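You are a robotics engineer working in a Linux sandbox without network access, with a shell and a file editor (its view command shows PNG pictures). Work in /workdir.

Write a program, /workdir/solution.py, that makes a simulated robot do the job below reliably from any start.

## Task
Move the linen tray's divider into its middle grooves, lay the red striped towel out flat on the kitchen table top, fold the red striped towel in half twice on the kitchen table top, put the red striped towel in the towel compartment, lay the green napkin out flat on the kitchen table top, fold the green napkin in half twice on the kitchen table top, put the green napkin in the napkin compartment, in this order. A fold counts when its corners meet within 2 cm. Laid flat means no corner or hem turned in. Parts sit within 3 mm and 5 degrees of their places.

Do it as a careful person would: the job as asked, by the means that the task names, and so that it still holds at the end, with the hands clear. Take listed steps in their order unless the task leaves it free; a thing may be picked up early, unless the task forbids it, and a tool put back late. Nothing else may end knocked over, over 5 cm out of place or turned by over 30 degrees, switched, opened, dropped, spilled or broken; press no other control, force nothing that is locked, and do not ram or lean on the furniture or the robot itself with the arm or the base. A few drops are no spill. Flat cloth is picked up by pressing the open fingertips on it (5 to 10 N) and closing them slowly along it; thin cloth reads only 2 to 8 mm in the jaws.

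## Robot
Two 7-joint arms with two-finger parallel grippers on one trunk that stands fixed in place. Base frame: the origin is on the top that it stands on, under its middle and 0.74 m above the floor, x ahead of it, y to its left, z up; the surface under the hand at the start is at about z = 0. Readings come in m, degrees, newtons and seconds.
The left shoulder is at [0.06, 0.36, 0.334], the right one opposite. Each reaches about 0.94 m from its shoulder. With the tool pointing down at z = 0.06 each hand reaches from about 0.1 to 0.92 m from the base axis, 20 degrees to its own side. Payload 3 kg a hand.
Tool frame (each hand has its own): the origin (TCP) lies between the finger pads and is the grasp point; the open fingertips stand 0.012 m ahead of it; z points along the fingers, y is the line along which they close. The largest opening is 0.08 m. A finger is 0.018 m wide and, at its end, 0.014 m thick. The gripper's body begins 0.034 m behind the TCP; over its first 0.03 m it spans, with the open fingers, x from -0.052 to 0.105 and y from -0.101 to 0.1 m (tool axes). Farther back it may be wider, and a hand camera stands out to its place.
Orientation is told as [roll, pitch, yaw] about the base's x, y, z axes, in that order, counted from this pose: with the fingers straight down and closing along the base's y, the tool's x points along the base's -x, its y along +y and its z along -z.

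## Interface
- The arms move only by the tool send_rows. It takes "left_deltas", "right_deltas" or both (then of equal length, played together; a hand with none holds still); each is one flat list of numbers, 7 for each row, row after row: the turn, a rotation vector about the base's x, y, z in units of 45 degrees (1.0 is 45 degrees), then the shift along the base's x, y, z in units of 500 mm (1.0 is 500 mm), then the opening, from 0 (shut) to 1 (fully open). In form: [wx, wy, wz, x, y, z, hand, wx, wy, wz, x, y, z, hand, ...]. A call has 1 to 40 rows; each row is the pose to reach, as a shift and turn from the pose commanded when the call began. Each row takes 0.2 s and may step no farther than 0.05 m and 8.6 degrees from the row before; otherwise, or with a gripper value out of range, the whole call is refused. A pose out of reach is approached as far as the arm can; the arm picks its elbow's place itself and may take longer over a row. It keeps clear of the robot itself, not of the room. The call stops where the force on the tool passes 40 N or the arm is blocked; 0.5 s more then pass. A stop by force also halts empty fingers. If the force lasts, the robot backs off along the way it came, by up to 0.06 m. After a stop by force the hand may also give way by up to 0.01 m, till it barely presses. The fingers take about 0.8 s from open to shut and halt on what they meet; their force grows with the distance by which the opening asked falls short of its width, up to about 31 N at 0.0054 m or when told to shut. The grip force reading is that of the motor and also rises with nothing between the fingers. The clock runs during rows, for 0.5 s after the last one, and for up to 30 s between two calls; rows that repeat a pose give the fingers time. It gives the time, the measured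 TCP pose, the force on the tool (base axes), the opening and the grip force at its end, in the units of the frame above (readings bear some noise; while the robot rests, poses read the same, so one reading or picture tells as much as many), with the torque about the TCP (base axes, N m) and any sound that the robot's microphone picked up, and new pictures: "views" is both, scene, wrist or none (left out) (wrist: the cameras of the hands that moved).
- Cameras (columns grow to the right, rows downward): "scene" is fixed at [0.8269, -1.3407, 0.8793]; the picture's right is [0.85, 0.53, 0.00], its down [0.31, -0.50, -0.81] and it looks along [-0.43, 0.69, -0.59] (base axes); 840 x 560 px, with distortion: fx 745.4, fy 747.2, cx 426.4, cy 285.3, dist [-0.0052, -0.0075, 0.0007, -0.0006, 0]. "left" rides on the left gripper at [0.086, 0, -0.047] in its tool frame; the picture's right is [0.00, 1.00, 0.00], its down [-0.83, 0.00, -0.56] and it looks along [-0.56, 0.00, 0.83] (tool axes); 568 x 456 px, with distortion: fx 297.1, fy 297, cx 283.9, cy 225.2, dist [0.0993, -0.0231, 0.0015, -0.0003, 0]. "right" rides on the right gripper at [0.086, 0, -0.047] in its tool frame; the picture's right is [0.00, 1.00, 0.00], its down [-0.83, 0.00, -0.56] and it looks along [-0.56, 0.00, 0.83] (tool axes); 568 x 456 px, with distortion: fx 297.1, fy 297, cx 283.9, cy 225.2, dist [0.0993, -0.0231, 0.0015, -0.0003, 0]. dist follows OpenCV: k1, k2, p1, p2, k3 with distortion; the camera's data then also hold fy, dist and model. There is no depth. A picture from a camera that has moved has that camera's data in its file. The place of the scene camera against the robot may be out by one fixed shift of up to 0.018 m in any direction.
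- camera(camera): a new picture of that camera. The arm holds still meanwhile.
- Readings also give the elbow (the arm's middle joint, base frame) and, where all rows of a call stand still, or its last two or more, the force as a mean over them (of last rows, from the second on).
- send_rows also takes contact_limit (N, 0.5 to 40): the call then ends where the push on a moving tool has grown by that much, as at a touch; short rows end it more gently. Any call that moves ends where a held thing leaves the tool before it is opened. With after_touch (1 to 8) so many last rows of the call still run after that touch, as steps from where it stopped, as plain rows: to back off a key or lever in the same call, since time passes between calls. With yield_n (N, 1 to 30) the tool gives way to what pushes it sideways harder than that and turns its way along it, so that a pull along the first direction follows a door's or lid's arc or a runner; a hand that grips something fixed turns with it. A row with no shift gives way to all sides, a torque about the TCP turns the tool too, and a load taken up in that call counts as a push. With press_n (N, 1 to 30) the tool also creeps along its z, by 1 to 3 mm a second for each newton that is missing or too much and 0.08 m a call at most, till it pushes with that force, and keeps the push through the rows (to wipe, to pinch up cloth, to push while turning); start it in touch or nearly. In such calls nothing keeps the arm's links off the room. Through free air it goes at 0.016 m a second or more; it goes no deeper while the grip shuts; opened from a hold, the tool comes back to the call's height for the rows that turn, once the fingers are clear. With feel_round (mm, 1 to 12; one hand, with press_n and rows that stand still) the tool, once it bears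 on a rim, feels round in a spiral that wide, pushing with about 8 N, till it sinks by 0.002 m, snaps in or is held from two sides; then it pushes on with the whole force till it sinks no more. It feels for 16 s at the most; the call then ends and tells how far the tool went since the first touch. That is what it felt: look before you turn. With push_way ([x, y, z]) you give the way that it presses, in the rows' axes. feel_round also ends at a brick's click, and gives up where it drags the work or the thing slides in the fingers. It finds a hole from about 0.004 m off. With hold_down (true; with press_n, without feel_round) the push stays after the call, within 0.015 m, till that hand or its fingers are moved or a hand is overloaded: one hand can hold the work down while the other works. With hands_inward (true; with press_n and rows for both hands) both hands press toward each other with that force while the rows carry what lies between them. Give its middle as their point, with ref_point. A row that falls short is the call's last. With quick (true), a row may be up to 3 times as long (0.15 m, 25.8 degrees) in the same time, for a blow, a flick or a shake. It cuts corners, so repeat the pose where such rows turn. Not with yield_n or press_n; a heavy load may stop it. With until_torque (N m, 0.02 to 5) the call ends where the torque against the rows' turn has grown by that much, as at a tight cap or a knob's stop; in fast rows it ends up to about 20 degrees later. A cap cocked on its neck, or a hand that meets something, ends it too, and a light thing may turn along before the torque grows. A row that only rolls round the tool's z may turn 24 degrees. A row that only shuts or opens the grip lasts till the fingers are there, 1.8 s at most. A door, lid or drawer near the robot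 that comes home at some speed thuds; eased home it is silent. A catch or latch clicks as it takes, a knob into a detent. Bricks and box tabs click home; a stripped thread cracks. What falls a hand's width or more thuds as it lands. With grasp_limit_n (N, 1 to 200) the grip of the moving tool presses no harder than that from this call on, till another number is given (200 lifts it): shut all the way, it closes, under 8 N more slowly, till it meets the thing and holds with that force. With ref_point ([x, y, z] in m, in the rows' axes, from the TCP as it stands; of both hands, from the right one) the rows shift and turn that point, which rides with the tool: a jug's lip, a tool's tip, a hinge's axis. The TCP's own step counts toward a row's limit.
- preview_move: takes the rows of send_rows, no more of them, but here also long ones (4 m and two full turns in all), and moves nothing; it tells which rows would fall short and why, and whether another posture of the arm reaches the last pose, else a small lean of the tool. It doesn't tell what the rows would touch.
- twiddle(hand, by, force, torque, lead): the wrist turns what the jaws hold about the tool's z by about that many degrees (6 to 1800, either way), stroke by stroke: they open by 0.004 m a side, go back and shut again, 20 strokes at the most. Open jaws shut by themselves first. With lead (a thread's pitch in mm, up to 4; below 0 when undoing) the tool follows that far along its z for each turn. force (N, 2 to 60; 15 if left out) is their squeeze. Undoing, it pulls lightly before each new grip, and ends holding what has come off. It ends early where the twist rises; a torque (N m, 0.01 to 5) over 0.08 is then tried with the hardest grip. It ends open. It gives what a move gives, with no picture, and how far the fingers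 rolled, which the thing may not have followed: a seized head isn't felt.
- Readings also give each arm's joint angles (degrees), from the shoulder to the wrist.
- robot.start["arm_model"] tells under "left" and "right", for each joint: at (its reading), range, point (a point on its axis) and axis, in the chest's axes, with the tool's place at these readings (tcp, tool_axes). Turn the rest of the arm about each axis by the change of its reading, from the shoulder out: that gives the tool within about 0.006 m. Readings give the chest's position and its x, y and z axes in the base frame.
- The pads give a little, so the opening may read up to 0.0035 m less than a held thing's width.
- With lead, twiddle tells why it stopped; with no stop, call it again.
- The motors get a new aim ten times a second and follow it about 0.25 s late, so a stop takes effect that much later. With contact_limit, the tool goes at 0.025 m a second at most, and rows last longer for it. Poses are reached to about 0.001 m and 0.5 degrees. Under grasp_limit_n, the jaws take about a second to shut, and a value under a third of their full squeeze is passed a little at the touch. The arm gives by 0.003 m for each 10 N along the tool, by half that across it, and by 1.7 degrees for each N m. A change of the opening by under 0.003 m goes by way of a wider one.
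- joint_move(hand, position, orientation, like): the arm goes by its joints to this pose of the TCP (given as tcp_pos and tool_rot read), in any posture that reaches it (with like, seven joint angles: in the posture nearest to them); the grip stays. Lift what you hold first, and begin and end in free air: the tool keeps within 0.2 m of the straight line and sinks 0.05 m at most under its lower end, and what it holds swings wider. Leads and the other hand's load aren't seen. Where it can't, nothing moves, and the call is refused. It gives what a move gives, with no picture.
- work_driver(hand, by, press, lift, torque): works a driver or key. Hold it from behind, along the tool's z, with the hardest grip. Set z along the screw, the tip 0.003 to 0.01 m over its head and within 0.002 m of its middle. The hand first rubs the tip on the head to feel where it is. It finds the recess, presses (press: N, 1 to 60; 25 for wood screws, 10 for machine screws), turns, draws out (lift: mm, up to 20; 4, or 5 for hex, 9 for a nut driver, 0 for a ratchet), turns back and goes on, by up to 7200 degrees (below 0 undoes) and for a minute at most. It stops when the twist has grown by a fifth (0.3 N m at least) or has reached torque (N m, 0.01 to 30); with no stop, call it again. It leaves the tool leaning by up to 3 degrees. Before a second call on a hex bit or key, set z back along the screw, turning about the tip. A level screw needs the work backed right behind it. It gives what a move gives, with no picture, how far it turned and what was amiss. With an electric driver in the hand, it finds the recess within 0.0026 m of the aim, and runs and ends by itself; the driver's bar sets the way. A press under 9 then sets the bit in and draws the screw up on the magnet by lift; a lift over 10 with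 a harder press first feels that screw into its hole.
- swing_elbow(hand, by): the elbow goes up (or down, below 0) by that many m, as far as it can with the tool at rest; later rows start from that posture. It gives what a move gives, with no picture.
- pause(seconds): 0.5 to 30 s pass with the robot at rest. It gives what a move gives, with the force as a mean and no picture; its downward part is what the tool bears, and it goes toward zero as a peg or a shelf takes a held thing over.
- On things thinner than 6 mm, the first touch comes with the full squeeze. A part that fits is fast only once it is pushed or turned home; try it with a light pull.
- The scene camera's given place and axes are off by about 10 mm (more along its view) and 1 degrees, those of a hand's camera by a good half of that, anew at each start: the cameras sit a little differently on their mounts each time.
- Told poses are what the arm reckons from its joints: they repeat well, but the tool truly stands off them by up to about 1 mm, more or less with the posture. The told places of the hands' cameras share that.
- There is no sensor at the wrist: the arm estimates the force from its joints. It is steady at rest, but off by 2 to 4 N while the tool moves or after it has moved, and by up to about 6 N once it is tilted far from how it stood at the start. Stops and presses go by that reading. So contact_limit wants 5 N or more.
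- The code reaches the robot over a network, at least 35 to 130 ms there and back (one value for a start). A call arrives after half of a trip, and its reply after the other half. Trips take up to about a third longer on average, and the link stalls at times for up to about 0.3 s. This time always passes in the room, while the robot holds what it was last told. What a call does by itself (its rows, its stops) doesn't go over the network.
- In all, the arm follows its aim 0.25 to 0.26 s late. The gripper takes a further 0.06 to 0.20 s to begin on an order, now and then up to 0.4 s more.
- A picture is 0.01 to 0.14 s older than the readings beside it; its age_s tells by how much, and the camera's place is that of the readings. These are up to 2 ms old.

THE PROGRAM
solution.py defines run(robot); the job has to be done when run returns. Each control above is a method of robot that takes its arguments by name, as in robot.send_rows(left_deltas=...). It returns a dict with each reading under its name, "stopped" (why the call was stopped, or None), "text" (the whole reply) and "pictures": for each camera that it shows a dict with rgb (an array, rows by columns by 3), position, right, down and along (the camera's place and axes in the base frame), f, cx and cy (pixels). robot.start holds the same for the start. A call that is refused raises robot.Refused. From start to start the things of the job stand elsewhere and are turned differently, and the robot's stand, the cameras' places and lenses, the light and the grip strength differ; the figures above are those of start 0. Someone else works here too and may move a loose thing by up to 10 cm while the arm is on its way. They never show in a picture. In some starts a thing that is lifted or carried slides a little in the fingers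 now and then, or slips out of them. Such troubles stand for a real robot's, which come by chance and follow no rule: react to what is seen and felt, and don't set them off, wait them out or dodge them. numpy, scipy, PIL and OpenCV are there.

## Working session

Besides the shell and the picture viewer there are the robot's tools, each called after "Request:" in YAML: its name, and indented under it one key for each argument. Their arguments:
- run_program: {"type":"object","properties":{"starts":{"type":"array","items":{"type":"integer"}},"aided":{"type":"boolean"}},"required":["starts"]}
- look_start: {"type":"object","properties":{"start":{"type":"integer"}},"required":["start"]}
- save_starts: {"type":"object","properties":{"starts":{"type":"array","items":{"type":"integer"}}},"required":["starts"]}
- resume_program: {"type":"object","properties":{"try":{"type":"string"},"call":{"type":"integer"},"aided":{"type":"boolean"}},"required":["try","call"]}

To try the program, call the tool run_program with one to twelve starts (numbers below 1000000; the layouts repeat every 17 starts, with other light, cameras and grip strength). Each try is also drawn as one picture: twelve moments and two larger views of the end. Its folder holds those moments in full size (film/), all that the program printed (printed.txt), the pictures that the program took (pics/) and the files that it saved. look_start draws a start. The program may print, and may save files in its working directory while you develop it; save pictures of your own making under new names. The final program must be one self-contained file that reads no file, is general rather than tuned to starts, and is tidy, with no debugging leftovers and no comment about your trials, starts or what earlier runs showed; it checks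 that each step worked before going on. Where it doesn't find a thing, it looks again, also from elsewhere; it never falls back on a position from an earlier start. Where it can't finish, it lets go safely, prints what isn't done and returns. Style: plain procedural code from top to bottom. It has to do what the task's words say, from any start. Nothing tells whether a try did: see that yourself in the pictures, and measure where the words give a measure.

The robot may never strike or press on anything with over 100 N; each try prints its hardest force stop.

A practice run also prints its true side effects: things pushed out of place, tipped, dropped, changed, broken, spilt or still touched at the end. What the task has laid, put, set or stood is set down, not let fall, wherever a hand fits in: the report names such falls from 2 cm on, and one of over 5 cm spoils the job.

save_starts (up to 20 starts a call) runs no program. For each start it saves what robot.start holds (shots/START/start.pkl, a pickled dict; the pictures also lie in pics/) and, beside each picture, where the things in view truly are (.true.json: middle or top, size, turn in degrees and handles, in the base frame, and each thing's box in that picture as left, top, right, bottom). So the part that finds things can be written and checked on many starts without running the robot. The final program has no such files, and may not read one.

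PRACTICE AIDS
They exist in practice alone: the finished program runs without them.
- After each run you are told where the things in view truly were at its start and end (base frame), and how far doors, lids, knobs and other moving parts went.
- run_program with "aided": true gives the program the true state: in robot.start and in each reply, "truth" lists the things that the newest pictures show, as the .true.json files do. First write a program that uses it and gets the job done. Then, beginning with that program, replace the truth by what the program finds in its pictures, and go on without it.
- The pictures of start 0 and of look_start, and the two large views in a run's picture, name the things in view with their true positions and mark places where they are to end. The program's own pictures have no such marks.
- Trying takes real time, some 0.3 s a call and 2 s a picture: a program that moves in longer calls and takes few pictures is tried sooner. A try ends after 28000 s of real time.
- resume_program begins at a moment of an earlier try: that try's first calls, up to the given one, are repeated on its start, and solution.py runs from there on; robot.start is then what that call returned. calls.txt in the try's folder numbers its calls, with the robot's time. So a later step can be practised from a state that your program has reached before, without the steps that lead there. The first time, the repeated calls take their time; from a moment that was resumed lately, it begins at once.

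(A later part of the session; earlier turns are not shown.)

```bash
cd /workdir; ls; wc -l src/*.py; cat build.sh; cat src/a_motion.py
```

```text
__pycache__
build.sh
dev
pics
runs
shots
solution.py
src
start0
tmp
  256 src/a_motion.py
  281 src/b_vision.py
  133 src/c_room.py
  276 src/d_hands.py
  267 src/e_spread.py
  210 src/f_fold.py
   41 src/z_dev.py
 1464 total
#!/bin/bash
cd /workdir; cat src/[a-z]_*.py > solution.py; python3 -c "import ast;ast.parse(open('solution.py').read())" && python3 -m pyflakes solution.py 2>/dev/null; wc -l solution.py
"""Set the linen tray's divider, then lay out, fold twice and put away the towel and the napkin.

Lengths are in metres and angles in degrees, in the robot's base frame.
"""
import cv2
import numpy as np
from scipy.optimize import least_squares
from scipy.spatial.transform import Rotation

HANDS = ('left', 'right')
OTHER = {'left': 'right', 'right': 'left'}
SIDE = {'left': 1, 'right': -1}
SHOULDER = {'left': np.array([0.06, 0.36]), 'right': np.array([0.06, -0.36])}
SHOULDER_Z = 0.334
FINGERS_DOWN = np.diag([-1.0, 1.0, -1.0])
CAMERA_IN_TOOL = np.array([0.086, 0.0, -0.047])
CAMERA_SLANT = 34
BODY = np.array([(x, y, -0.034) for x in (-0.052, 0, 0.052) for y in np.linspace(-0.101, 0.101, 9)]
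                + [(x, y, -0.034) for x in (0.08, 0.105) for y in (-0.035, 0, 0.035)])
WIDE = 0.08
UP = np.array([0.0, 0.0, 1.0])

S = {}  # the robot, its latest readings and what has been measured in the room


class Trouble(Exception):
    """A step did not work."""


# ---------------------------------------------------------------- geometry

def unit(v):
    return np.asarray(v, float) / max(np.linalg.norm(v), 1e-9)


def gap(a, b):
    return float(np.linalg.norm(np.asarray(a, float) - b))


def heading(v):
    return float(np.degrees(np.arctan2(v[1], v[0])))


def toward(degrees):
    return np.array([np.cos(np.radians(degrees)), np.sin(np.radians(degrees))])


def across(v):
    return np.array([-v[1], v[0]])


def wrap(angle, period=360):
    return (angle + period / 2) % period - period / 2


def at(xy, z):
    return np.array([xy[0], xy[1], z], float)


def leaning(direction, degrees):
    """The lean that swings the fingers from straight down toward a direction."""
    return -across(toward(direction)) * np.radians(degrees)


def tool_axes(yaw, lean):
    turn = Rotation.from_rotvec([lean[0], lean[1], 0]) * Rotation.from_euler('z', yaw, degrees=True)
    return turn.as_matrix() @ FINGERS_DOWN


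def bearing(hand, p):
    return heading(np.asarray(p[:2]) - SHOULDER[hand])


def radius(hand, p):
    return gap(p[:2], SHOULDER[hand])


def reaches(hand, p, lean):
    """Whether the wrist is neither too far from the shoulder nor too near."""
    fingers = tool_axes(0, lean)[:, 2]
    wrist = p - 0.21 * fingers
    s = fingers[:2] @ toward(bearing(hand, wrist))
    out, up = radius(hand, wrist) - 0.088 * np.sqrt(1 - s * s), wrist[2] - 0.088 * s - SHOULDER_Z
    return np.hypot(out, up) <= 0.685 and out >= np.interp(p[2], [0.02, 0.15, 0.3], [0.198, 0.255, 0.28])


def headroom(p, yaw, lean):
    """How far the gripper's body stays over the table, the tray's rim and the divider."""
    body = p + BODY @ tool_axes(yaw, lean).T
    along = (body[:, :2] - S['tray']['middle']) @ S['tray']['along']
    under = np.where(over_tray(body, 0.006), np.where(np.abs(along) < 0.055, DIVIDER_TOP, TRAY_RIM), 0)
    return float(np.min(body[:, 2] - under))


def least_lean(hand, p, yaw):
    """The least lean with which the arm reaches a place and the gripper's body clears the tray."""
    leans = (leaning(bearing(hand, p), degrees) for degrees in sorted(range(-44, 86, 2), key=abs))
    lean = next((lean for lean in leans if reaches(hand, p, lean)), np.zeros(2))
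    if p[2] > 0.08:
        return lean
    leans = (lean + leaning(-90 if p[1] > S['tray']['middle'][1] else 90, degrees) for degrees in range(0, 33, 2))
    return max(leans, key=lambda lean: min(headroom(p, yaw, lean), 0.005))


def easy_yaw(hand, p, yaw, period=360):
    """The equivalent yaw nearest to the middle of the wrist's range."""
    middle = bearing(hand, p) - 45 * SIDE[hand]
    return middle + wrap(yaw - middle, period)


# ---------------------------------------------------------------- motion

def call(control, **arguments):
    try:
        reply = getattr(S['robot'], control)(**arguments)
    except S['robot'].Refused as refusal:
        raise Trouble(f'{control} was refused: {refusal}')
    S['now'].update({k: v for k, v in reply.items() if k != 'pictures'})
    dev_call(reply)
    return reply


def tcp(hand):
    return np.array(S['now'][hand + '_tcp_pos'], float)


def axes(hand):
    return Rotation.from_euler('xyz', S['now'][hand + '_tool_rot'], degrees=True).as_matrix() @ FINGERS_DOWN


def jaws(hand):
    return S['now'][hand + '_gripper_width']


def squeeze(hand):
    return S['now'][hand + '_grasp_force']


def holding(hand):
    return S['aim'][hand][2] == 0 and jaws(hand) > 0.0004


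def read_aim(hand, near_yaw, opening):
    """Take the measured orientation as the commanded one."""
    lean = Rotation.align_vectors([axes(hand)[:, 2]], [-UP])[0]
    yaw = heading((lean.inv().as_matrix() @ axes(hand) @ FINGERS_DOWN)[:, 0])
    S['aim'][hand] = (near_yaw + wrap(yaw - near_yaw), lean.as_rotvec()[:2], opening)


def way(p=None, yaw=None, opening=None, lean=None):
    """A waypoint. What is left out stays as it is; with a new place, the lean is that needed to reach it."""
    return p, yaw, lean, opening


def viewpoint(camera, yaw, slant):
    """The waypoint that puts a hand's camera at a place, looking so far up from straight down."""
    lean = leaning(yaw, slant - CAMERA_SLANT)
    return way(np.array(camera, float) - tool_axes(yaw, lean) @ CAMERA_IN_TOOL, yaw, WIDE, lean)


def here(hand, opening=None):
    yaw, lean, aimed = S['aim'][hand]
    return tcp(hand), yaw, lean, aimed if opening is None else opening


def between(a, b, share):
    return tuple(x + share * (y - x) for x, y in zip(a, b))


def turn_between(a, b):
    return np.degrees(Rotation.from_matrix(tool_axes(*a[1:3]) @ tool_axes(*b[1:3]).T).magnitude())


def plan(ways, step, ease):
    """Rows through the waypoints of one hand or both. With ease, they start and end gently over so many rows."""
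    nodes = {}
    for hand, points in ways.items():
        nodes[hand] = [here(hand)]
        for p, yaw, lean, opening in points:
            if p is not None:
                p = np.array(p, float)
                lean = least_lean(hand, p, nodes[hand][-1][1] if yaw is None else yaw) if lean is None else np.array(lean, float)
            nodes[hand].append(tuple(old if new is None else new for old, new in zip(nodes[hand][-1], (p, yaw, lean, opening))))
    legs = []
    for k in range(len(points)):
        rows = 1e-3
        for path in nodes.values():
            parts = [between(path[k], path[k + 1], share) for share in np.linspace(0, 1, 7)]
            turn = 6 * max(turn_between(a, b) for a, b in zip(parts, parts[1:]))
            rows = max(rows, gap(path[k][0], path[k + 1][0]) / step, turn / 8.0)
        legs.append(rows if ease else np.ceil(rows))
    ends = np.r_[0, np.cumsum(legs)]
    count = int(np.ceil(ends[-1] + ease))
    pace = np.minimum(np.minimum(np.arange(count), np.arange(count)[::-1]) + 0.5, max(ease, 0.5))
    places = np.interp(np.cumsum(pace) / pace.sum() * ends[-1], ends, np.arange(len(ends)))
    leg = np.minimum(places.astype(int), len(legs) - 1)
    return {hand: [between(path[k], path[k + 1], s - k) for k, s in zip(leg, places)] for hand, path in nodes.items()}


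def deltas(hand, rows):
    flat = []
    for p, yaw, lean, opening in rows:
        turn = Rotation.from_matrix(tool_axes(yaw, lean) @ axes(hand).T).as_rotvec(degrees=True)
        flat += [*(turn / 45), *((p - tcp(hand)) / 0.5), np.clip(opening / WIDE, 0, 1)]
    return [float(x) for x in flat]


def play(rows, **options):
    """Send rows; returns why they ended early, or None."""
    for first in range(0, len(next(iter(rows.values()))), 40):
        part = {hand: rows[hand][first:first + 40] for hand in rows}
        reply = call('send_rows', **{hand + '_deltas': deltas(hand, part[hand]) for hand in part}, **options)
        why = reply['stopped'] or ('out of reach' if 'out of reach' in reply['text'] else None)
        for hand in part:
            S['aim'][hand] = part[hand][-1][1:]
            if why:
                row = min(part[hand], key=lambda r: gap(r[0], tcp(hand)) + 0.1 * np.linalg.norm(tool_axes(*r[1:3]) - axes(hand)))
                read_aim(hand, row[1], row[3])
        if why:
            log('   !!', why[:110], [l for l in reply['text'].split('\n') if 'out of reach' in l], *[st(h) for h in rows])
            return why
    return None


def raise_elbow(hand, beyond=0):
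    if abs(S['now'][hand + '_joint angles'][2]) >= beyond:
        try:
            call('swing_elbow', hand=hand, by=0.3)
        except Trouble:
            pass
        log('elbow', st(hand))


def move(step=0.045, ease=0, **ways):
    """Take one hand or both through their waypoints, given as left=[...] and right=[...]."""
    rows = plan(ways, step, ease)
    why = play(rows)
    if why == 'out of reach':
        for hand in rows:
            raise_elbow(hand, 10)
        done = min(range(len(rows[hand])), key=lambda k: sum(gap(rows[h][k][0], tcp(h)) + 0.002 * turn_between(rows[h][k], here(h)) for h in rows))
        why = play(plan({h: rows[h][done:][::-3][::-1] for h in rows}, step, 0))
    if why and ('left the tool' in why or any(gap(rows[h][-1][0], tcp(h)) > 0.012 for h in rows)):
        raise Trouble(why)


def go(hand, *points, **options):
    move(**{hand: points}, **options)


def grip(hands, opening):
    return play({hand: [here(hand, opening)] for hand in hands})


def rest(seconds):
    call('pause', seconds=seconds)
```

```bash
cd /workdir; cat src/d_hands.py
```

```text
# ---------------------------------------------------------------- looking about

PARKED = {'left': way((0.46, 0.64, 0.30), -60, WIDE), 'right': way((0.48, -0.48, 0.30), 0, WIDE)}


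def rise(hands, z, opening=None):
    ways = {hand: [way(at(tcp(hand), max(z, tcp(hand)[2])), None, opening)] for hand in hands}
    if any(tcp(hand)[2] < z - 0.01 for hand in hands):
        move(**ways)


def station(**places):
    """Send the named hands to their waypoints and park the other, keeping over whatever is on the table."""
    ways = {hand: [places.get(hand, PARKED[hand])] for hand in HANDS}
    ways = {hand: w for hand, w in ways.items() if gap(w[0][0], tcp(hand)) > 0.003 or abs(w[0][1] - S['aim'][hand][0]) > 1}
    if ways:
        rise(ways, 0.16)
        move(**ways)
    for hand in ways:
        raise_elbow(hand, 35)


def view_of(hand, spot, height=0.40):
    r, direction = radius(hand, spot), bearing(hand, spot)
    out = np.clip(r + 0.06, 0.38, 0.58)
    return viewpoint(at(SHOULDER[hand] + out * toward(direction), height), direction, max(0, heading([height, r + 0.06 - out])))


def box_round(p, half):
    return p[0] - half, p[0] + half, p[1] - half, p[1] + half


def bench():
    """The middle of the free table top that both hands reach."""
    return np.array([S['table']['front'] - 0.17, S['table']['left'] - 0.22])


def find(cloth, tag='find'):
    """The cloth's outline as seen from above, wherever it lies on the table."""
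    places = [(0.36, -0.68), bench(), (0.1, -0.7), (0.36, -0.35), S['tray']['middle'], (0.22, 0.1)]
    for spot in S['last seen'][cloth] + places:
        for _ in range(3):
            hand = 'left' if spot[1] > -0.25 else 'right'
            station(**{hand: view_of(hand, spot, 0.44 if hand == 'left' else 0.38)})
            shape = see_cloth(picture(hand, tag), cloth, box_round(spot, 0.33))
            if shape is None or shape['area'] < 0.004:
                break
            if not shape['cut'] or gap(shape['middle'], spot) < 0.03:
                S['last seen'][cloth] = [shape['middle']]
                return shape
            spot = shape['middle']
    raise Trouble(f'the {cloth} is nowhere to be seen')


def survey():
    """Calibrate the hand cameras on the table's grain and measure the table."""
    views = {'left': [((0.42, 0.33, 0.40), -45, 0), ((0.42, 0.20, 0.26), 45, 20), ((0.45, 0.42, 0.22), -135, 30)],
             'right': [((0.40, -0.50, 0.42), -30, 0), ((0.42, -0.52, 0.28), 60, 25), ((0.45, -0.35, 0.25), -90, 30)]}
    boxes = {'left': (0.15, 0.62, 0.03, 0.55), 'right': (0.12, 0.62, -0.85, -0.22)}
    pics = {hand: [] for hand in HANDS}
    for k in range(3):
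        station(**{hand: viewpoint(*views[hand][k]) for hand in HANDS})
        for hand in HANDS:
            pics[hand].append(picture(hand, 'cal'))
    for hand in HANDS:
        learn_wood(pics[hand][0], boxes[hand])
        S['mount'][hand] = mount_error(pics[hand], boxes[hand])
    over_bench = remount(pics['left'][0], S['mount']['left'])
    station(left=tray_view((0.35, -0.1)), right=view_of('right', (0.33, -0.68)))
    S['table'] = {'front': table_edge(over_bench, (0.45, 0.8, 0.15, 0.4), 0),
                  'left': table_edge(over_bench, (0.25, 0.5, 0.4, 0.75), 1),
                  'right': table_edge(picture('right', 'edge'), (0.1, 0.55, -1.05, -0.7), 1)}
    log('table', S['table'], S['wood'])


# ---------------------------------------------------------------- the divider

DIVIDER_GRIP = 0.068  # the height at which the fingers take the standing divider


def tray_view(spot):
    return viewpoint((spot[0], spot[1] + 0.03, 0.40), -90, 3)


def find_tray():
    """Measure the tray's place; returns the picture that shows it."""
    spots = [S['tray']['middle']] if 'tray' in S else []
    for spot in spots + [(0.35, -0.1), (0.35, 0.08), (0.3, -0.17)]:
        station(left=tray_view(spot))
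        pic = picture('left', 'tray')
        tray = see_tray(pic)
        if tray:
            S['tray'] = tray
            return pic
    raise Trouble('the tray is nowhere to be seen')


def lower_to_touch(xy, lowest):
    """Lower the left hand until what it holds meets something; returns the height reached."""
    for _ in range(4):
        before = tcp('left')[2]
        why = play(plan({'left': [way(at(xy, lowest), lean=(0, 0))]}, 0.03, 0), contact_limit=6)
        log('touch', st('left'))
        if not holding('left'):
            raise Trouble('the divider slipped out')
        if not why or before - tcp('left')[2] < 0.004:
            break
    return tcp('left')[2]


def seat_divider(tray, offset):
    """Lower the held divider into the middle grooves, feeling for them round the aim."""
    depth = TRAY_RIM - TRAY_FLOOR
    on_rim, clear = DIVIDER_GRIP + depth, DIVIDER_GRIP + depth + 0.008
    tries = [(0, 0), (0, 0), (-1, 0), (1, 0), (0, 1), (0, -1), (-1, -1), (1, 1), (1, -1), (-1, 1), (-2, 0), (2, 0), (0, 2), (0, -2)]
    for a, b in tries:
        xy = in_tray(tray, offset + a * 0.0012, b * 0.0012, 0.0)
        go('left', way(at(tcp('left'), clear), lean=(0, 0)), way(at(xy, clear), lean=(0, 0)), step=0.02)
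        z = lower_to_touch(xy, on_rim - depth - 0.002)
        log('seat', a, b, z)
        if z < on_rim - depth + 0.004:
            return
        if z < on_rim - 0.005:
            # One end has gone in and tilted the divider in the fingers: level it on the rim.
            beside = in_tray(tray, offset - 0.03, 0.0, 0.0)
            go('left', way(at(xy, clear + 0.04), lean=(0, 0)), way(at(beside, clear + 0.035), lean=(0, 0)), step=0.02)
            on_rim = lower_to_touch(beside, DIVIDER_GRIP + depth - 0.01)
            clear = on_rim + 0.008
    raise Trouble('the divider would not go into its grooves')


def move_divider(tray, rough):
    yaw = heading(tray['along']) - 90
    go('left', way(in_tray(tray, rough, 0.0, 0.15), yaw, 0.04, (0, 0)))
    exact = see_divider_edge(picture('left', 'div'), tray, rough)
    if exact is None or abs(exact - rough) > 0.006:
        raise Trouble('the divider is not where it was seen')
    go('left', way(in_tray(tray, exact, 0.0, DIVIDER_GRIP), lean=(0, 0)), step=0.03)
    grip(['left'], 0)
    log('div grip', st('left'))
    if jaws('left') < 0.003:
        raise Trouble('the fingers missed the divider')
    seat_divider(tray, exact - rough)


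def set_divider():
    seated = False
    for attempt in range(8):
        pic = find_tray()
        rough = see_divider(pic, S['tray'])
        if rough is None:
            continue
        if seated and abs(rough) < 0.012:
            S['half'] = read_labels(pic, S['tray'])
            return
        tray = (see_grooves(pic, S['tray']) if abs(rough) > 0.04 else None) or S['tray']
        try:
            seated = False
            move_divider(tray, see_divider(pic, tray) or rough)
            seated = True
        except Trouble as trouble:
            log('TROUBLE', trouble)
            if holding('left'):
                lower_to_touch(tcp('left'), DIVIDER_GRIP)
        grip(['left'], 0.04)
    raise Trouble('the divider is not in its middle grooves')


# ---------------------------------------------------------------- taking hold of cloth

PINCH_Z = 0.014
PINCH = 0.05  # the opening from which a single layer is pinched up


def can_press(hand, p, yaw, lean):
    return (abs(yaw - bearing(hand, p) + 45 * SIDE[hand]) < 160 and radius(hand, p) > 0.345 and reaches(hand, p, lean)
            and headroom(p, yaw, lean) > 0.004)


def level_lean(hand, p, yaw):
    """A lean that keeps both fingertips level and lets the hand press at a place; None if there is none."""
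    leans = (leaning(yaw, degrees) for degrees in sorted(range(-39, 22, 3), key=abs))
    return next((lean for lean in leans if can_press(hand, p, yaw, lean)), None)


def pinch_at(hand, edge, inward, yaw=None):
    """The waypoint for pinching a cloth at a point of its edge, closing across it; None if out of reach."""
    opening = D['opening']
    p = at(edge + inward * (opening / 2 + D['overlap']), PINCH_Z)
    if not over_table(at(edge, 0), 0.002) or over_tray(p, 0.045):
        return None
    easiest = easy_yaw(hand, p, heading(inward) + 90, 180)
    for yaw in [easiest, easy_yaw(hand, p, easiest + 180)] if yaw is None else [easy_yaw(hand, p, yaw)]:
        lean = level_lean(hand, p, yaw)
        if lean is not None:
            return way(p, yaw, opening, lean)
    return None


def above(spot, height):
    return way(spot[0] + height * UP, spot[1], spot[3], spot[2])


def still_there(hand, cloth, shape, p):
    """Whether the cloth under the hand still lies as it was seen."""
    pic = picture(hand, 'hover')
    points = grid(box_round(p, 0.07), 0.002)[::2, ::2]
    rgb, seen = redraw(pic, points)
    before, now = lookup(shape, shape['mask'], points[..., :2]), dyed(pic, cloth, *colours(rgb))
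    gone, come = morph(before, cv2.MORPH_ERODE, 5) & seen, ~morph(before, cv2.MORPH_DILATE, 10) & seen
    log('still there', now[gone].mean() if gone.any() else None, now[come].mean() if come.any() else None)
    return (not gone.any() or now[gone].mean() > 0.4) and (not come.any() or now[come].mean() < 0.3)


def approach(cloth, shape, spots):
    """Bring the open hands just over their spots, making sure on the way that the cloth has not been moved."""
    rise(spots, 0.1)
    move(**{hand: [way(at(spot[0], max(0.12, tcp(hand)[2] - 0.12)), spot[1], spot[3]), above(spot, 0.086)] for hand, spot in spots.items()})
    if not all(still_there(hand, cloth, shape, spot[0]) for hand, spot in spots.items()):
        raise Trouble(f'the {cloth} has been moved')
    move(step=0.03, **{hand: [above(spot, 0.022)] for hand, spot in spots.items()})


def squeeze_fully(hand):
    """Shut the jaws afresh if they do not hold with their full force."""
    for _ in range(2):
        if holding(hand) and squeeze(hand) < 15:
            play({hand: [here(hand, jaws(hand) + 0.003), here(hand, 0), here(hand, 0)]})
            log('RESHUT', st(hand))


def press_shut(hand, spot, force=8, rows=6, slide=0.0, tilt=0.0):
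    """Press the open fingertips on the cloth and close them along it, shifting by slide and leaning by tilt meanwhile."""
    play(plan({hand: [above(spot, 0.007)]}, 0.012, 0))
    p, yaw, lean, opening = here(hand)
    shares = [0, 0, 0, *np.linspace(0, 1, rows + 1), 1]
    play({hand: [(p + share * slide, yaw, lean + share * tilt, (1 - share) * opening) for share in shares]}, press_n=force)
    log('pressed', st(hand))
    grip([hand], 0)
    squeeze_fully(hand)
    log('PINCH', 'ok' if holding(hand) else 'MISS', st(hand))


def pinch(cloth, shape, **spots):
    """Pinch the cloth up at a spot for each named hand. The hands stay down."""
    approach(cloth, shape, spots)
    for hand, spot in spots.items():
        press_shut(hand, spot)
    return all(holding(hand) for hand in spots)


def let_go(hands, opening=PINCH, sweep=None):
    """Open low over the table and come away, on request first stroking the held edge flat along a direction."""
    play({hand: [here(hand, opening)] * 2 for hand in hands})
    if sweep is not None:
        move(step=0.012, **{hand: [way(tcp(hand) + at(sweep, 0), lean=S['aim'][hand][1])] for hand in hands})
    move(step=0.02, **{hand: [way(tcp(hand) + 0.05 * UP, lean=S['aim'][hand][1])] for hand in hands})


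def pull_taut(least, most):
    """Draw the left hand away from the right until the cloth between them is taut; returns a span just short of that."""
    direction = unit(tcp('left') - tcp('right'))
    go('left', way(tcp('right') + least * direction, lean=S['aim']['left'][1]), step=0.02)
    before = np.array(S['now']['right_contact_force'])
    log('taut from', least, st('left'), st('right'))
    for limit in (6, 7, 8):
        why = play(plan({'left': [way(tcp('right') + most * direction, lean=S['aim']['left'][1])]}, 0.02, 0), contact_limit=limit)
        pull = (np.array(S['now']['right_contact_force']) - before) @ direction
        log('TAUT', gap(tcp('left'), tcp('right')), pull, st('left'), st('right'))
        if not why or pull > 1.5:
            break
    if not (holding('left') and holding('right')):
        raise Trouble('the cloth slipped out')
    return gap(tcp('left'), tcp('right')) - 0.006
```

```bash
cd /workdir; cat src/b_vision.py src/c_room.py
```

```text
# ---------------------------------------------------------------- cameras

MM = 0.001


def remount(pic, fix):
    """The picture with its camera's place corrected by a turn and a shift in the camera's own axes."""
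    return {**pic, 'axes': Rotation.from_rotvec(fix[:3]).as_matrix() @ pic['axes'],
            'position': pic['position'] + fix[3:] @ pic['axes']}


def picture(hand, tag=''):
    raw = call('camera', camera=hand)['pictures'][hand]
    pic = {'rgb': np.ascontiguousarray(raw['rgb']), 'hand': hand, 'opening': jaws(hand), 'tool': (tcp(hand), axes(hand)),
           'position': np.array(raw['position'], float),
           'axes': np.array([raw['right'], raw['down'], raw['along']], float),
           'lens': np.array([[raw['f'], 0, raw['cx']], [0, raw.get('fy', raw['f']), raw['cy']], [0, 0, 1]], float),
           'dist': np.array(raw.get('dist', np.zeros(5)), float)}
    pic = remount(pic, S['mount'][hand])
    dev_save(pic, tag)
    return pic


def pixels(pic, points):
    q = (np.asarray(points, float) - pic['position']) @ pic['axes'].T
    depth = np.maximum(q[..., 2], 1e-3)
    x, y = q[..., 0] / depth, q[..., 1] / depth
    k1, k2, p1, p2, k3 = pic['dist']
    r2 = x * x + y * y
    swell = 1 + r2 * (k1 + r2 * (k2 + r2 * k3))
    u = pic['lens'][0, 0] * (x * swell + 2 * p1 * x * y + p2 * (r2 + 2 * x * x)) + pic['lens'][0, 2]
    v = pic['lens'][1, 1] * (y * swell + p1 * (r2 + 2 * y * y) + 2 * p2 * x * y) + pic['lens'][1, 2]
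    return np.where((r2 < 2.2)[..., None], np.stack([u, v], -1), -99.0)


def on_table(pic, uv):
    flat = cv2.undistortPoints(np.asarray(uv, float).reshape(-1, 1, 2), pic['lens'], pic['dist']).reshape(-1, 2)
    rays = np.c_[flat, np.ones(len(flat))] @ pic['axes']
    return (pic['position'] - rays * (pic['position'][2] / rays[:, 2:]))[:, :2]


def clear_of_fingers(pic):
    """The pixels that the hand's own fingers do not cover."""
    clear = np.ones(pic['rgb'].shape[:2], np.uint8)
    clear[:2] = clear[-2:] = clear[:, :2] = clear[:, -2:] = 0
    origin, turn = pic['tool']
    for side in (-1, 1):
        finger = np.array([(x, side * (pic['opening'] / 2 + y), z) for x in (-0.01, 0.01)
                           for y, z in ((-0.002, 0.0125), (0.014, 0.0125), (-0.001, -0.016), (0.012, -0.033), (0.023, -0.02), (0.027, -0.027))])
        uv = pixels(pic, origin + finger @ turn.T)
        cv2.fillConvexPoly(clear, cv2.convexHull(uv[uv[:, 1] > 0].astype(np.int32)), 0)
    return clear


def redraw(pic, points):
    """The colours that the picture shows at a grid of points, and which of them it shows."""
    uv = pixels(pic, points).astype(np.float32)
    rgb = cv2.remap(pic['rgb'], uv, None, cv2.INTER_LINEAR).astype(np.float32)
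    return rgb, cv2.remap(clear_of_fingers(pic), uv, None, cv2.INTER_NEAREST) > 0


def grid(box, z):
    """Points a millimetre apart in a level box (x from, x to, y from, y to): rows along x, columns along y."""
    x, y = np.meshgrid(np.arange(box[0], box[1], MM), np.arange(box[2], box[3], MM), indexing='ij')
    return np.stack([x, y, np.full_like(x, z)], -1)


def blur(image, sigma):
    return cv2.GaussianBlur(image.astype(np.float32), (0, 0), sigma)


def morph(mask, operation, size):
    disc = cv2.getStructuringElement(cv2.MORPH_ELLIPSE, (2 * size + 1, 2 * size + 1))
    return cv2.morphologyEx(mask.astype(np.uint8), operation, disc) > 0


def colours(rgb, sigma=0.9):
    """Hue in degrees, saturation and brightness."""
    rgb = blur(rgb, sigma)
    r, g, b = rgb[..., 0], rgb[..., 1], rgb[..., 2]
    bright = np.maximum(np.maximum(r, g), b)
    hue = np.degrees(np.arctan2(np.sqrt(3) * (g - b), 2 * r - g - b))
    return hue, (bright - np.minimum(np.minimum(r, g), b)) / (bright + 1), bright


def wooden(pic, rgb):
    hue, saturation, bright = colours(rgb, 1.5)
    wood_hue, wood_saturation = S['wood'][pic['hand']]
    return (np.abs(hue - wood_hue + 1) < 5.5) & (saturation > wood_saturation - 0.17) & (bright > 25)


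def learn_wood(pic, box):
    rgb, seen = redraw(pic, grid(box, 0))
    hue, saturation, _ = colours(rgb, 1.5)
    S['wood'][pic['hand']] = float(np.median(hue[seen])), float(np.median(saturation[seen]))


def grain(pic, box):
    rgb, seen = redraw(pic, grid(box, 0))
    light = np.log(rgb[..., 0] + rgb[..., 1] + 8)
    bare = morph(morph(wooden(pic, rgb), cv2.MORPH_CLOSE, 2) & seen, cv2.MORPH_ERODE, 5)
    return np.clip(blur(light, 1) - blur(light, 4), -0.06, 0.06), bare


def grain_matches(one, two, box, reach):
    """Where patches of the table's grain lie in two views, and how firmly each is fixed in each direction."""
    (first, bare_first), (second, bare_second) = one, two
    half, rim = 24, 24 + reach
    matches = []
    for i in range(rim, first.shape[0] - rim, 20):
        for j in range(rim, first.shape[1] - rim, 20):
            patch = np.s_[i - half:i + half + 1, j - half:j + half + 1]
            if not (bare_first[patch].all() and bare_second[patch].all()):
                continue
            fit = cv2.matchTemplate(second[i - rim:i + rim + 1, j - rim:j + rim + 1], first[patch], cv2.TM_CCOEFF_NORMED)
            a, b = np.unravel_index(np.argmax(fit), fit.shape)
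            if fit[a, b] < 0.6 or not (0 < a < 2 * reach and 0 < b < 2 * reach):
                continue
            n = fit[a - 1:a + 2, b - 1:b + 2]
            skew = (n[0, 0] + n[2, 2] - n[0, 2] - n[2, 0]) / 4
            peak = -np.array([[n[0, 1] + n[2, 1] - 2 * n[1, 1], skew], [skew, n[1, 0] + n[1, 2] - 2 * n[1, 1]]])
            firmness, directions = np.linalg.eigh(peak)
            if firmness[0] > 1e-3:
                shift = np.clip(np.linalg.solve(peak, [(n[2, 1] - n[0, 1]) / 2, (n[1, 2] - n[1, 0]) / 2]), -1, 1)
                p = np.array([box[0] + i * MM, box[2] + j * MM])
                matches.append((at(p, 0), at(p + (shift + [a - reach, b - reach]) * MM, 0),
                                (directions * np.sqrt(firmness / firmness[1])).T))
    return matches


def mount_error(pics, box):
    """The correction of a hand camera's place that makes its views of the table's grain agree."""
    fix = np.zeros(6)
    for reach in (20, 5):
        fixed = [remount(pic, fix) for pic in pics]
        grains = [grain(pic, box) for pic in fixed]
        pairs = []
        for a in range(len(pics)):
            for b in range(a):
                matches = grain_matches(grains[a], grains[b], box, reach)
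                if matches:
                    p, q, weight = map(np.array, zip(*matches))
                    pairs.append((pics[a], pixels(fixed[a], p), pics[b], pixels(fixed[b], q), weight))
        for scale in (4.0, 1.0, 0.4):
            fix = least_squares(disagreement, fix, args=(pairs,), loss='cauchy', f_scale=scale, x_scale=0.005).x
    log('mount', np.degrees(fix[:3]), fix[3:], [len(p[1]) for p in pairs], np.median(np.abs(disagreement(fix, pairs))))
    return fix


def disagreement(fix, pairs):
    gaps = [np.einsum('nij,nj->ni', weight, on_table(remount(one, fix), u) - on_table(remount(two, fix), v)).ravel()
            for one, u, two, v, weight in pairs]
    return np.concatenate(gaps + [0.04 * fix]) / MM


# ---------------------------------------------------------------- seeing cloth

def dyed(pic, cloth, hue, saturation, bright):
    """Where the cloth's own colour shows."""
    wood_hue = S['wood'][pic['hand']][0]
    vivid = saturation * bright > 5
    if cloth == 'towel':
        return vivid & (hue < wood_hue - 12) & (hue > -35) & (saturation > 0.2)
    return vivid & (hue > wood_hue + 24) & (hue < 165) & (saturation > 0.12)


def over_table(p, margin=0.0):
    table = S['table']
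    return (p[..., 0] < table['front'] - margin) & (p[..., 1] < table['left'] - margin) & (p[..., 1] > table['right'] + margin)


def see_cloth(pic, cloth, box, z=0.002):
    """The outline of the cloth as it lies in the box, or None."""
    points = grid(box, z)
    rgb, seen = redraw(pic, points)
    hue, saturation, bright = colours(rgb)
    colour = morph(seen & over_table(points, -0.08) & dyed(pic, cloth, hue, saturation, bright), cv2.MORPH_OPEN, 1)
    mask = colour
    if cloth == 'towel':
        stripes = seen & over_table(points, 0.003) & ~over_tray(points, 0.004) & morph(colour, cv2.MORPH_DILATE, 15)
        stripes &= (saturation < S['wood'][pic['hand']][1] - 0.2) & (bright > 45)
        mask = colour | morph(stripes, cv2.MORPH_OPEN, 1)
    mask = morph(mask, cv2.MORPH_CLOSE, 4)
    contours = cv2.findContours(mask.astype(np.uint8), cv2.RETR_EXTERNAL, cv2.CHAIN_APPROX_NONE)[0]
    contour = max(contours, key=cv2.contourArea, default=None)
    if contour is None or cv2.contourArea(contour) < 400:
        return None
    mask = cv2.drawContours(np.zeros(mask.shape, np.uint8), [contour], -1, 1, -1) > 0
    cells = contour[:, 0, ::-1]
    unseen = morph(np.pad(~seen, 1, constant_values=True), cv2.MORPH_DILATE, 5)[1:-1, 1:-1]
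    shape = {'box': box, 'mask': mask, 'colour': colour, 'area': mask.sum() * MM * MM, 'middle': points[mask].mean(0)[:2],
             'cut': unseen[cells[:, 0], cells[:, 1]].any(), 'unseen': unseen, 'outline': evenly(cells * MM + [box[0], box[2]])}
    shape['corners'] = corners_of(shape)
    return shape


def evenly(loop):
    """A closed line, counterclockwise, with its points a millimetre apart."""
    if np.sum(loop[:, 0] * np.roll(loop[:, 1], -1) - loop[:, 1] * np.roll(loop[:, 0], -1)) < 0:
        loop = loop[::-1]
    loop = (np.roll(loop, 1, 0) + loop + np.roll(loop, -1, 0)) / 3
    loop = np.r_[loop, loop[:1]]
    run = np.r_[0, np.cumsum(np.linalg.norm(np.diff(loop, axis=0), axis=1))]
    marks = np.arange(0, run[-1], MM)
    return np.c_[np.interp(marks, run, loop[:, 0]), np.interp(marks, run, loop[:, 1])]


def lookup(shape, layer, p):
    cell = np.round((np.asarray(p) - [shape['box'][0], shape['box'][2]]) / MM).astype(int)
    return layer[np.clip(cell[..., 0], 0, layer.shape[0] - 1), np.clip(cell[..., 1], 0, layer.shape[1] - 1)]


def line_through(points):
    """A point of the best line, its direction from the first point to the last, and the points' scatter about it."""
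    middle = points.mean(0)
    direction = np.linalg.svd(points - middle, full_matrices=False)[2][0]
    direction *= np.sign(direction @ (points[-1] - points[0])) or 1
    return middle, direction, float(np.std((points - middle) @ across(direction)))


def crossing(p, d, q, e):
    sine = across(e) @ d
    return p + d * (across(e) @ (q - p)) / sine if abs(sine) > 0.05 else (p + q) / 2


def corners_of(shape):
    """The outline's jutting corners: place, the directions of both edges, angle, and how far from clean each is."""
    line = shape['outline']
    count = len(line)
    back, ahead = np.roll(line, 22, 0) - line, np.roll(line, -22, 0) - line
    angle = np.degrees(np.arctan2(back[:, 1], back[:, 0]) - np.arctan2(ahead[:, 1], ahead[:, 0])) % 360
    corners = []
    for k in np.flatnonzero(angle < 135):
        if np.argmin(angle[np.arange(k - 15, k + 16) % count]) != 15 or lookup(shape, shape['unseen'], line[k]):
            continue
        p, d, rough_back = line_through(line[(k - np.arange(7, 40)) % count])
        q, e, rough_ahead = line_through(line[(k + np.arange(7, 40)) % count])
        point = crossing(p, d, q, e)
        blunt = np.linalg.norm(line - point, axis=1).min()
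        opening = (heading(d) - heading(e)) % 360
        corners.append({'at': point if blunt < 0.008 else line[k], 'index': k, 'back': d, 'ahead': e, 'angle': opening,
                        'flaw': abs(opening - 90) / 25 + blunt / 0.012 + (rough_back + rough_ahead) / 0.004})
    return corners


def rectangle_of(shape):
    """The four corners of the outline's rectangle (near right, far right, far left, near left) and how well it fits."""
    line = shape['outline']
    quad = cv2.boxPoints(cv2.minAreaRect((line / MM).astype(np.float32))).astype(float) * MM
    quad = quad[np.argsort([wrap(heading(p - quad.mean(0))) for p in quad])]
    sides = []
    for a, b in zip(quad, np.roll(quad, -1, 0)):
        along, inward = (line - a) @ unit(b - a), (line - a) @ across(unit(b - a))
        near = line[(inward < 0.03) & (along > 0.15 * gap(a, b)) & (along < 0.85 * gap(a, b))]
        sides.append(line_through(near)[:2] if len(near) > 10 else (a, unit(b - a)))
    quad = np.array([crossing(*sides[k - 1], *sides[k]) for k in range(4)])
    missing = [np.linalg.norm(line - p, axis=1).min() for p in quad]
    inside = [cv2.pointPolygonTest((quad / MM).astype(np.float32), tuple(p / MM), True) * MM for p in line[::4]]
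    return {'quad': quad, 'missing': np.array(missing), 'stray': float(np.abs(inside).max()),
            'depth': (gap(quad[0], quad[1]) + gap(quad[2], quad[3])) / 2,
            'length': (gap(quad[1], quad[2]) + gap(quad[3], quad[0])) / 2}


def stripe_directions(shape):
    """The direction in which the towel's stripes run at each place of its outline's box."""
    inner = morph(shape['mask'], cv2.MORPH_ERODE, 6)
    dx, dy = np.gradient(blur(shape['colour'], 2.0))
    return np.degrees(np.arctan2(blur(2 * dx * dy * inner, 12), blur((dx * dx - dy * dy) * inner, 12))) / 2 + 90


def hanging_end(pic, cloth, top):
    """The height of the lowest point of a cloth that hangs from top, or None."""
    sideways = at(across(unit(top[:2] - pic['position'][:2])), 0)
    z, offset = np.meshgrid(np.arange(top[2] - 0.08, 0, -MM), np.arange(-0.17, 0.17, MM), indexing='ij')
    rgb, seen = redraw(pic, at(top, 0) + offset[..., None] * sideways + z[..., None] * UP)
    mask = morph(seen & dyed(pic, cloth, *colours(rgb, 1.2)), cv2.MORPH_OPEN, 1)
    count, labels = cv2.connectedComponents(morph(mask, cv2.MORPH_DILATE, 10 if cloth == 'towel' else 4).astype(np.uint8))
    sizes = np.bincount(labels[mask], minlength=count)
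    return float(z[mask & (labels == np.argmax(sizes))].min()) if sizes.max() > 1200 else None


# ---------------------------------------------------------------- seeing the table and the tray

TRAY_LENGTH, TRAY_WIDTH, TRAY_WALL, TRAY_RIM, TRAY_FLOOR = 0.424, 0.276, 0.011, 0.055, 0.006
DIVIDER_TOP = 0.084


def table_edge(pic, box, axis):
    """Where an edge of the table crosses a box: its x (axis 0) or its y (axis 1)."""
    rgb, seen = redraw(pic, grid(box, 0))
    hue, saturation, _ = colours(rgb)
    pale = np.ma.median(np.ma.array(hue / 10 - saturation / 0.2, mask=~seen), axis=1 - axis)
    wood = np.ma.array(wooden(pic, rgb), mask=~seen).mean(axis=1 - axis)
    inner, outer = (np.s_[:-6], np.s_[6:]) if box[2 * axis] > 0 else (np.s_[6:], np.s_[:-6])
    step = (np.ma.minimum(pale[outer] - pale[inner], 3) * wood[inner] * (1 - wood[outer])).filled(0)
    if step.max() < 0.1:
        raise Trouble('an edge of the table was not found')
    return box[2 * axis] + (np.argmax(step) + 3) * MM


def in_tray(tray, along, sideways, z):
    """Points given in the tray's own axes."""
    along, sideways, z = np.broadcast_arrays(along, sideways, z)
    xy = tray['middle'] + along[..., None] * tray['along'] + sideways[..., None] * across(tray['along'])
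    return np.concatenate([xy, z[..., None]], -1)


def over_tray(p, margin=0.0):
    d = np.asarray(p)[..., :2] - S['tray']['middle']
    along = S['tray']['along']
    return (np.abs(d @ along) < TRAY_LENGTH / 2 + margin) & (np.abs(d @ across(along)) < TRAY_WIDTH / 2 + margin)


def lightness(pic, points):
    rgb, seen = redraw(pic, points)
    return np.log(rgb[..., 1] + 6), seen


def rim_fit(pic, middle, angle, reach, cell):
    """The best place near middle for the tray's rim, a light band on all four sides, at one angle, and how well it fits."""
    tray = {'middle': middle, 'along': toward(angle)}
    m, n, r, w = [int(round(size / cell)) for size in (TRAY_LENGTH / 2, TRAY_WIDTH / 2, reach, TRAY_WALL)]
    i, j = np.ogrid[-m - r - 4:m + r + 5, -n - r - 4:n + r + 5]
    light, seen = lightness(pic, in_tray(tray, i * cell, j * cell, TRAY_RIM))
    di, dj = [np.clip(d * MM / cell, -0.03, 0.03) * morph(seen, cv2.MORPH_ERODE, 3) for d in np.gradient(blur(light, 1))]
    di, dj = cv2.blur(di.astype(np.float32), (2 * n + 1, 1)), cv2.blur(dj.astype(np.float32), (1, 2 * m + 1))
    i, j = np.ogrid[m + 4:m + 2 * r + 5, n + 4:n + 2 * r + 5]
    sides = [di[i - m, j] - di[i - m + w, j], di[i + m - w, j] - di[i + m, j],
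             dj[i, j - n] - dj[i, j - n + w], dj[i, j + n - w] - dj[i, j + n]]
    fit = blur(np.prod(np.maximum(sides, 0.001), axis=0) ** 0.25, 0.7) / 0.06
    a, b = np.unravel_index(np.argmax(fit), fit.shape)
    return float(fit[a, b]), angle, in_tray(tray, (a - r) * cell, (b - r) * cell, 0.0)[:2]


def see_tray(pic):
    """The tray's middle and its long direction, or None."""
    fit, angle, middle = max((rim_fit(pic, pic['position'][:2], a, 0.16, 2 * MM) for a in range(-44, 45, 2)), key=lambda f: f[0])
    fit, angle, middle = max((rim_fit(pic, middle, angle + a, 0.006, MM) for a in np.arange(-2, 2.1, 0.25)), key=lambda f: f[0])
    log('tray', fit, angle, middle)
    return {'middle': middle, 'along': toward(angle)} if fit > 0.35 else None


def trough(values, offsets, width):
    """The offset of the trough that runs through a grid of values (a row for each offset), and its depth."""
    profile = np.median(values, axis=1)
    cells = int(width / (offsets[1] - offsets[0]))
    smooth = np.convolve(profile, np.ones(cells) / cells, 'same')
    contrast = np.minimum(np.roll(smooth, cells), np.roll(smooth, -cells)) - smooth
    k = 2 * cells + np.argmax(contrast[2 * cells:-2 * cells])
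    near = np.s_[k - cells:k + cells + 1]
    weight = np.clip((smooth[k] + contrast[k] - profile[near]) / max(contrast[k], 1e-3) - 0.3, 1e-6, 0.4)
    return float(weight @ offsets[near] / weight.sum()), float(contrast[k])


def see_grooves(pic, tray):
    """The tray's place, refined on its pair of middle grooves; None if they do not show."""
    offsets = np.arange(-0.03, 0.03, 0.00025)
    ends = []
    for side in (-1, 1):
        wall = side * (TRAY_WIDTH / 2 - 0.009)
        light, _ = lightness(pic, in_tray(tray, offsets[:, None], wall, np.linspace(0.025, 0.05, 12)))
        offset, contrast = trough(light, offsets, 0.007)
        log('groove', offset, contrast)
        if contrast < 0.12:
            return None
        ends.append(in_tray(tray, offset, wall, 0.0)[:2])
    return {'middle': (ends[0] + ends[1]) / 2, 'along': -across(unit(ends[1] - ends[0]))}


def see_divider(pic, tray):
    """Roughly how far along the tray the divider stands: where it is much redder than the tray."""
    offsets = np.arange(-TRAY_LENGTH / 2, TRAY_LENGTH / 2, MM)
    rgb, _ = redraw(pic, in_tray(tray, offsets[:, None], np.linspace(-0.1, 0.1, 40), DIVIDER_TOP - 0.004))
    hue = np.median(colours(rgb)[0], axis=1)
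    brown = np.flatnonzero(hue < 0.6 * hue.min() + 0.4 * np.median(hue))
    log('divider', offsets[brown[[0, -1]]], np.median(hue) - hue.min())
    if np.median(hue) - hue.min() < 5:
        return None
    eye = (pic['position'][:2] - tray['middle']) @ tray['along']
    ends = offsets[brown[[0, -1]]] + [0.003, -0.003]
    return float(ends[np.argmax(np.abs(ends - eye))])


def see_divider_edge(pic, tray, rough):
    """From straight above: how far along the tray the divider's top edge is, or None."""
    offsets = np.arange(rough - 0.025, rough + 0.025, 0.00025)
    rgb, _ = redraw(pic, in_tray(tray, offsets[:, None], np.linspace(-0.04, 0.04, 40), DIVIDER_TOP))
    offset, contrast = trough(colours(rgb)[0], offsets, 0.006)
    log('divider edge', offset, contrast)
    return offset if contrast > 3 else None


def word_match(ink, word):
    """How much a patch of ink, with its line running along the rows, looks like a word."""
    page = cv2.putText(np.zeros((90, 400), np.uint8), word, (10, 70), cv2.FONT_HERSHEY_SIMPLEX, 2, 255, 7)
    x, y, w, h = cv2.boundingRect(page)
    page = blur(cv2.resize(page[y:y + h, x:x + w], ink.shape[::-1], interpolation=cv2.INTER_AREA), 1.5)
    return max(np.corrcoef(blur(ink, 1.5).ravel(), view.ravel())[0, 1] for view in (page, page[::-1, ::-1]))


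def read_labels(pic, tray):
    """For each cloth, the half of the tray that bears its label: 1 for the far one, -1 for the near one."""
    votes = 0
    for half in (-1, 1):
        along, sideways = np.meshgrid(half * 0.055 + np.arange(-0.04, 0.04, MM), np.arange(-0.11, 0.11, MM), indexing='ij')
        light = blur(lightness(pic, in_tray(tray, along, sideways, TRAY_FLOOR))[0], 0.7)
        ink = cv2.morphologyEx(light, cv2.MORPH_BLACKHAT, np.ones((9, 9), np.uint8))
        x, y, w, h = cv2.boundingRect(morph(ink > 0.4 * np.percentile(ink, 98), cv2.MORPH_OPEN, 1).astype(np.uint8))
        ink = np.minimum(ink[y:y + h, x:x + w], 0.6 * np.percentile(ink, 98))
        votes += half * (word_match(ink, 'TOWELS') - word_match(ink, 'NAPKINS'))
        log('label', half, w, h, word_match(ink, 'TOWELS'), word_match(ink, 'NAPKINS'))
    return {'towel': 1 if votes > 0 else -1, 'napkin': -1 if votes > 0 else 1}
```

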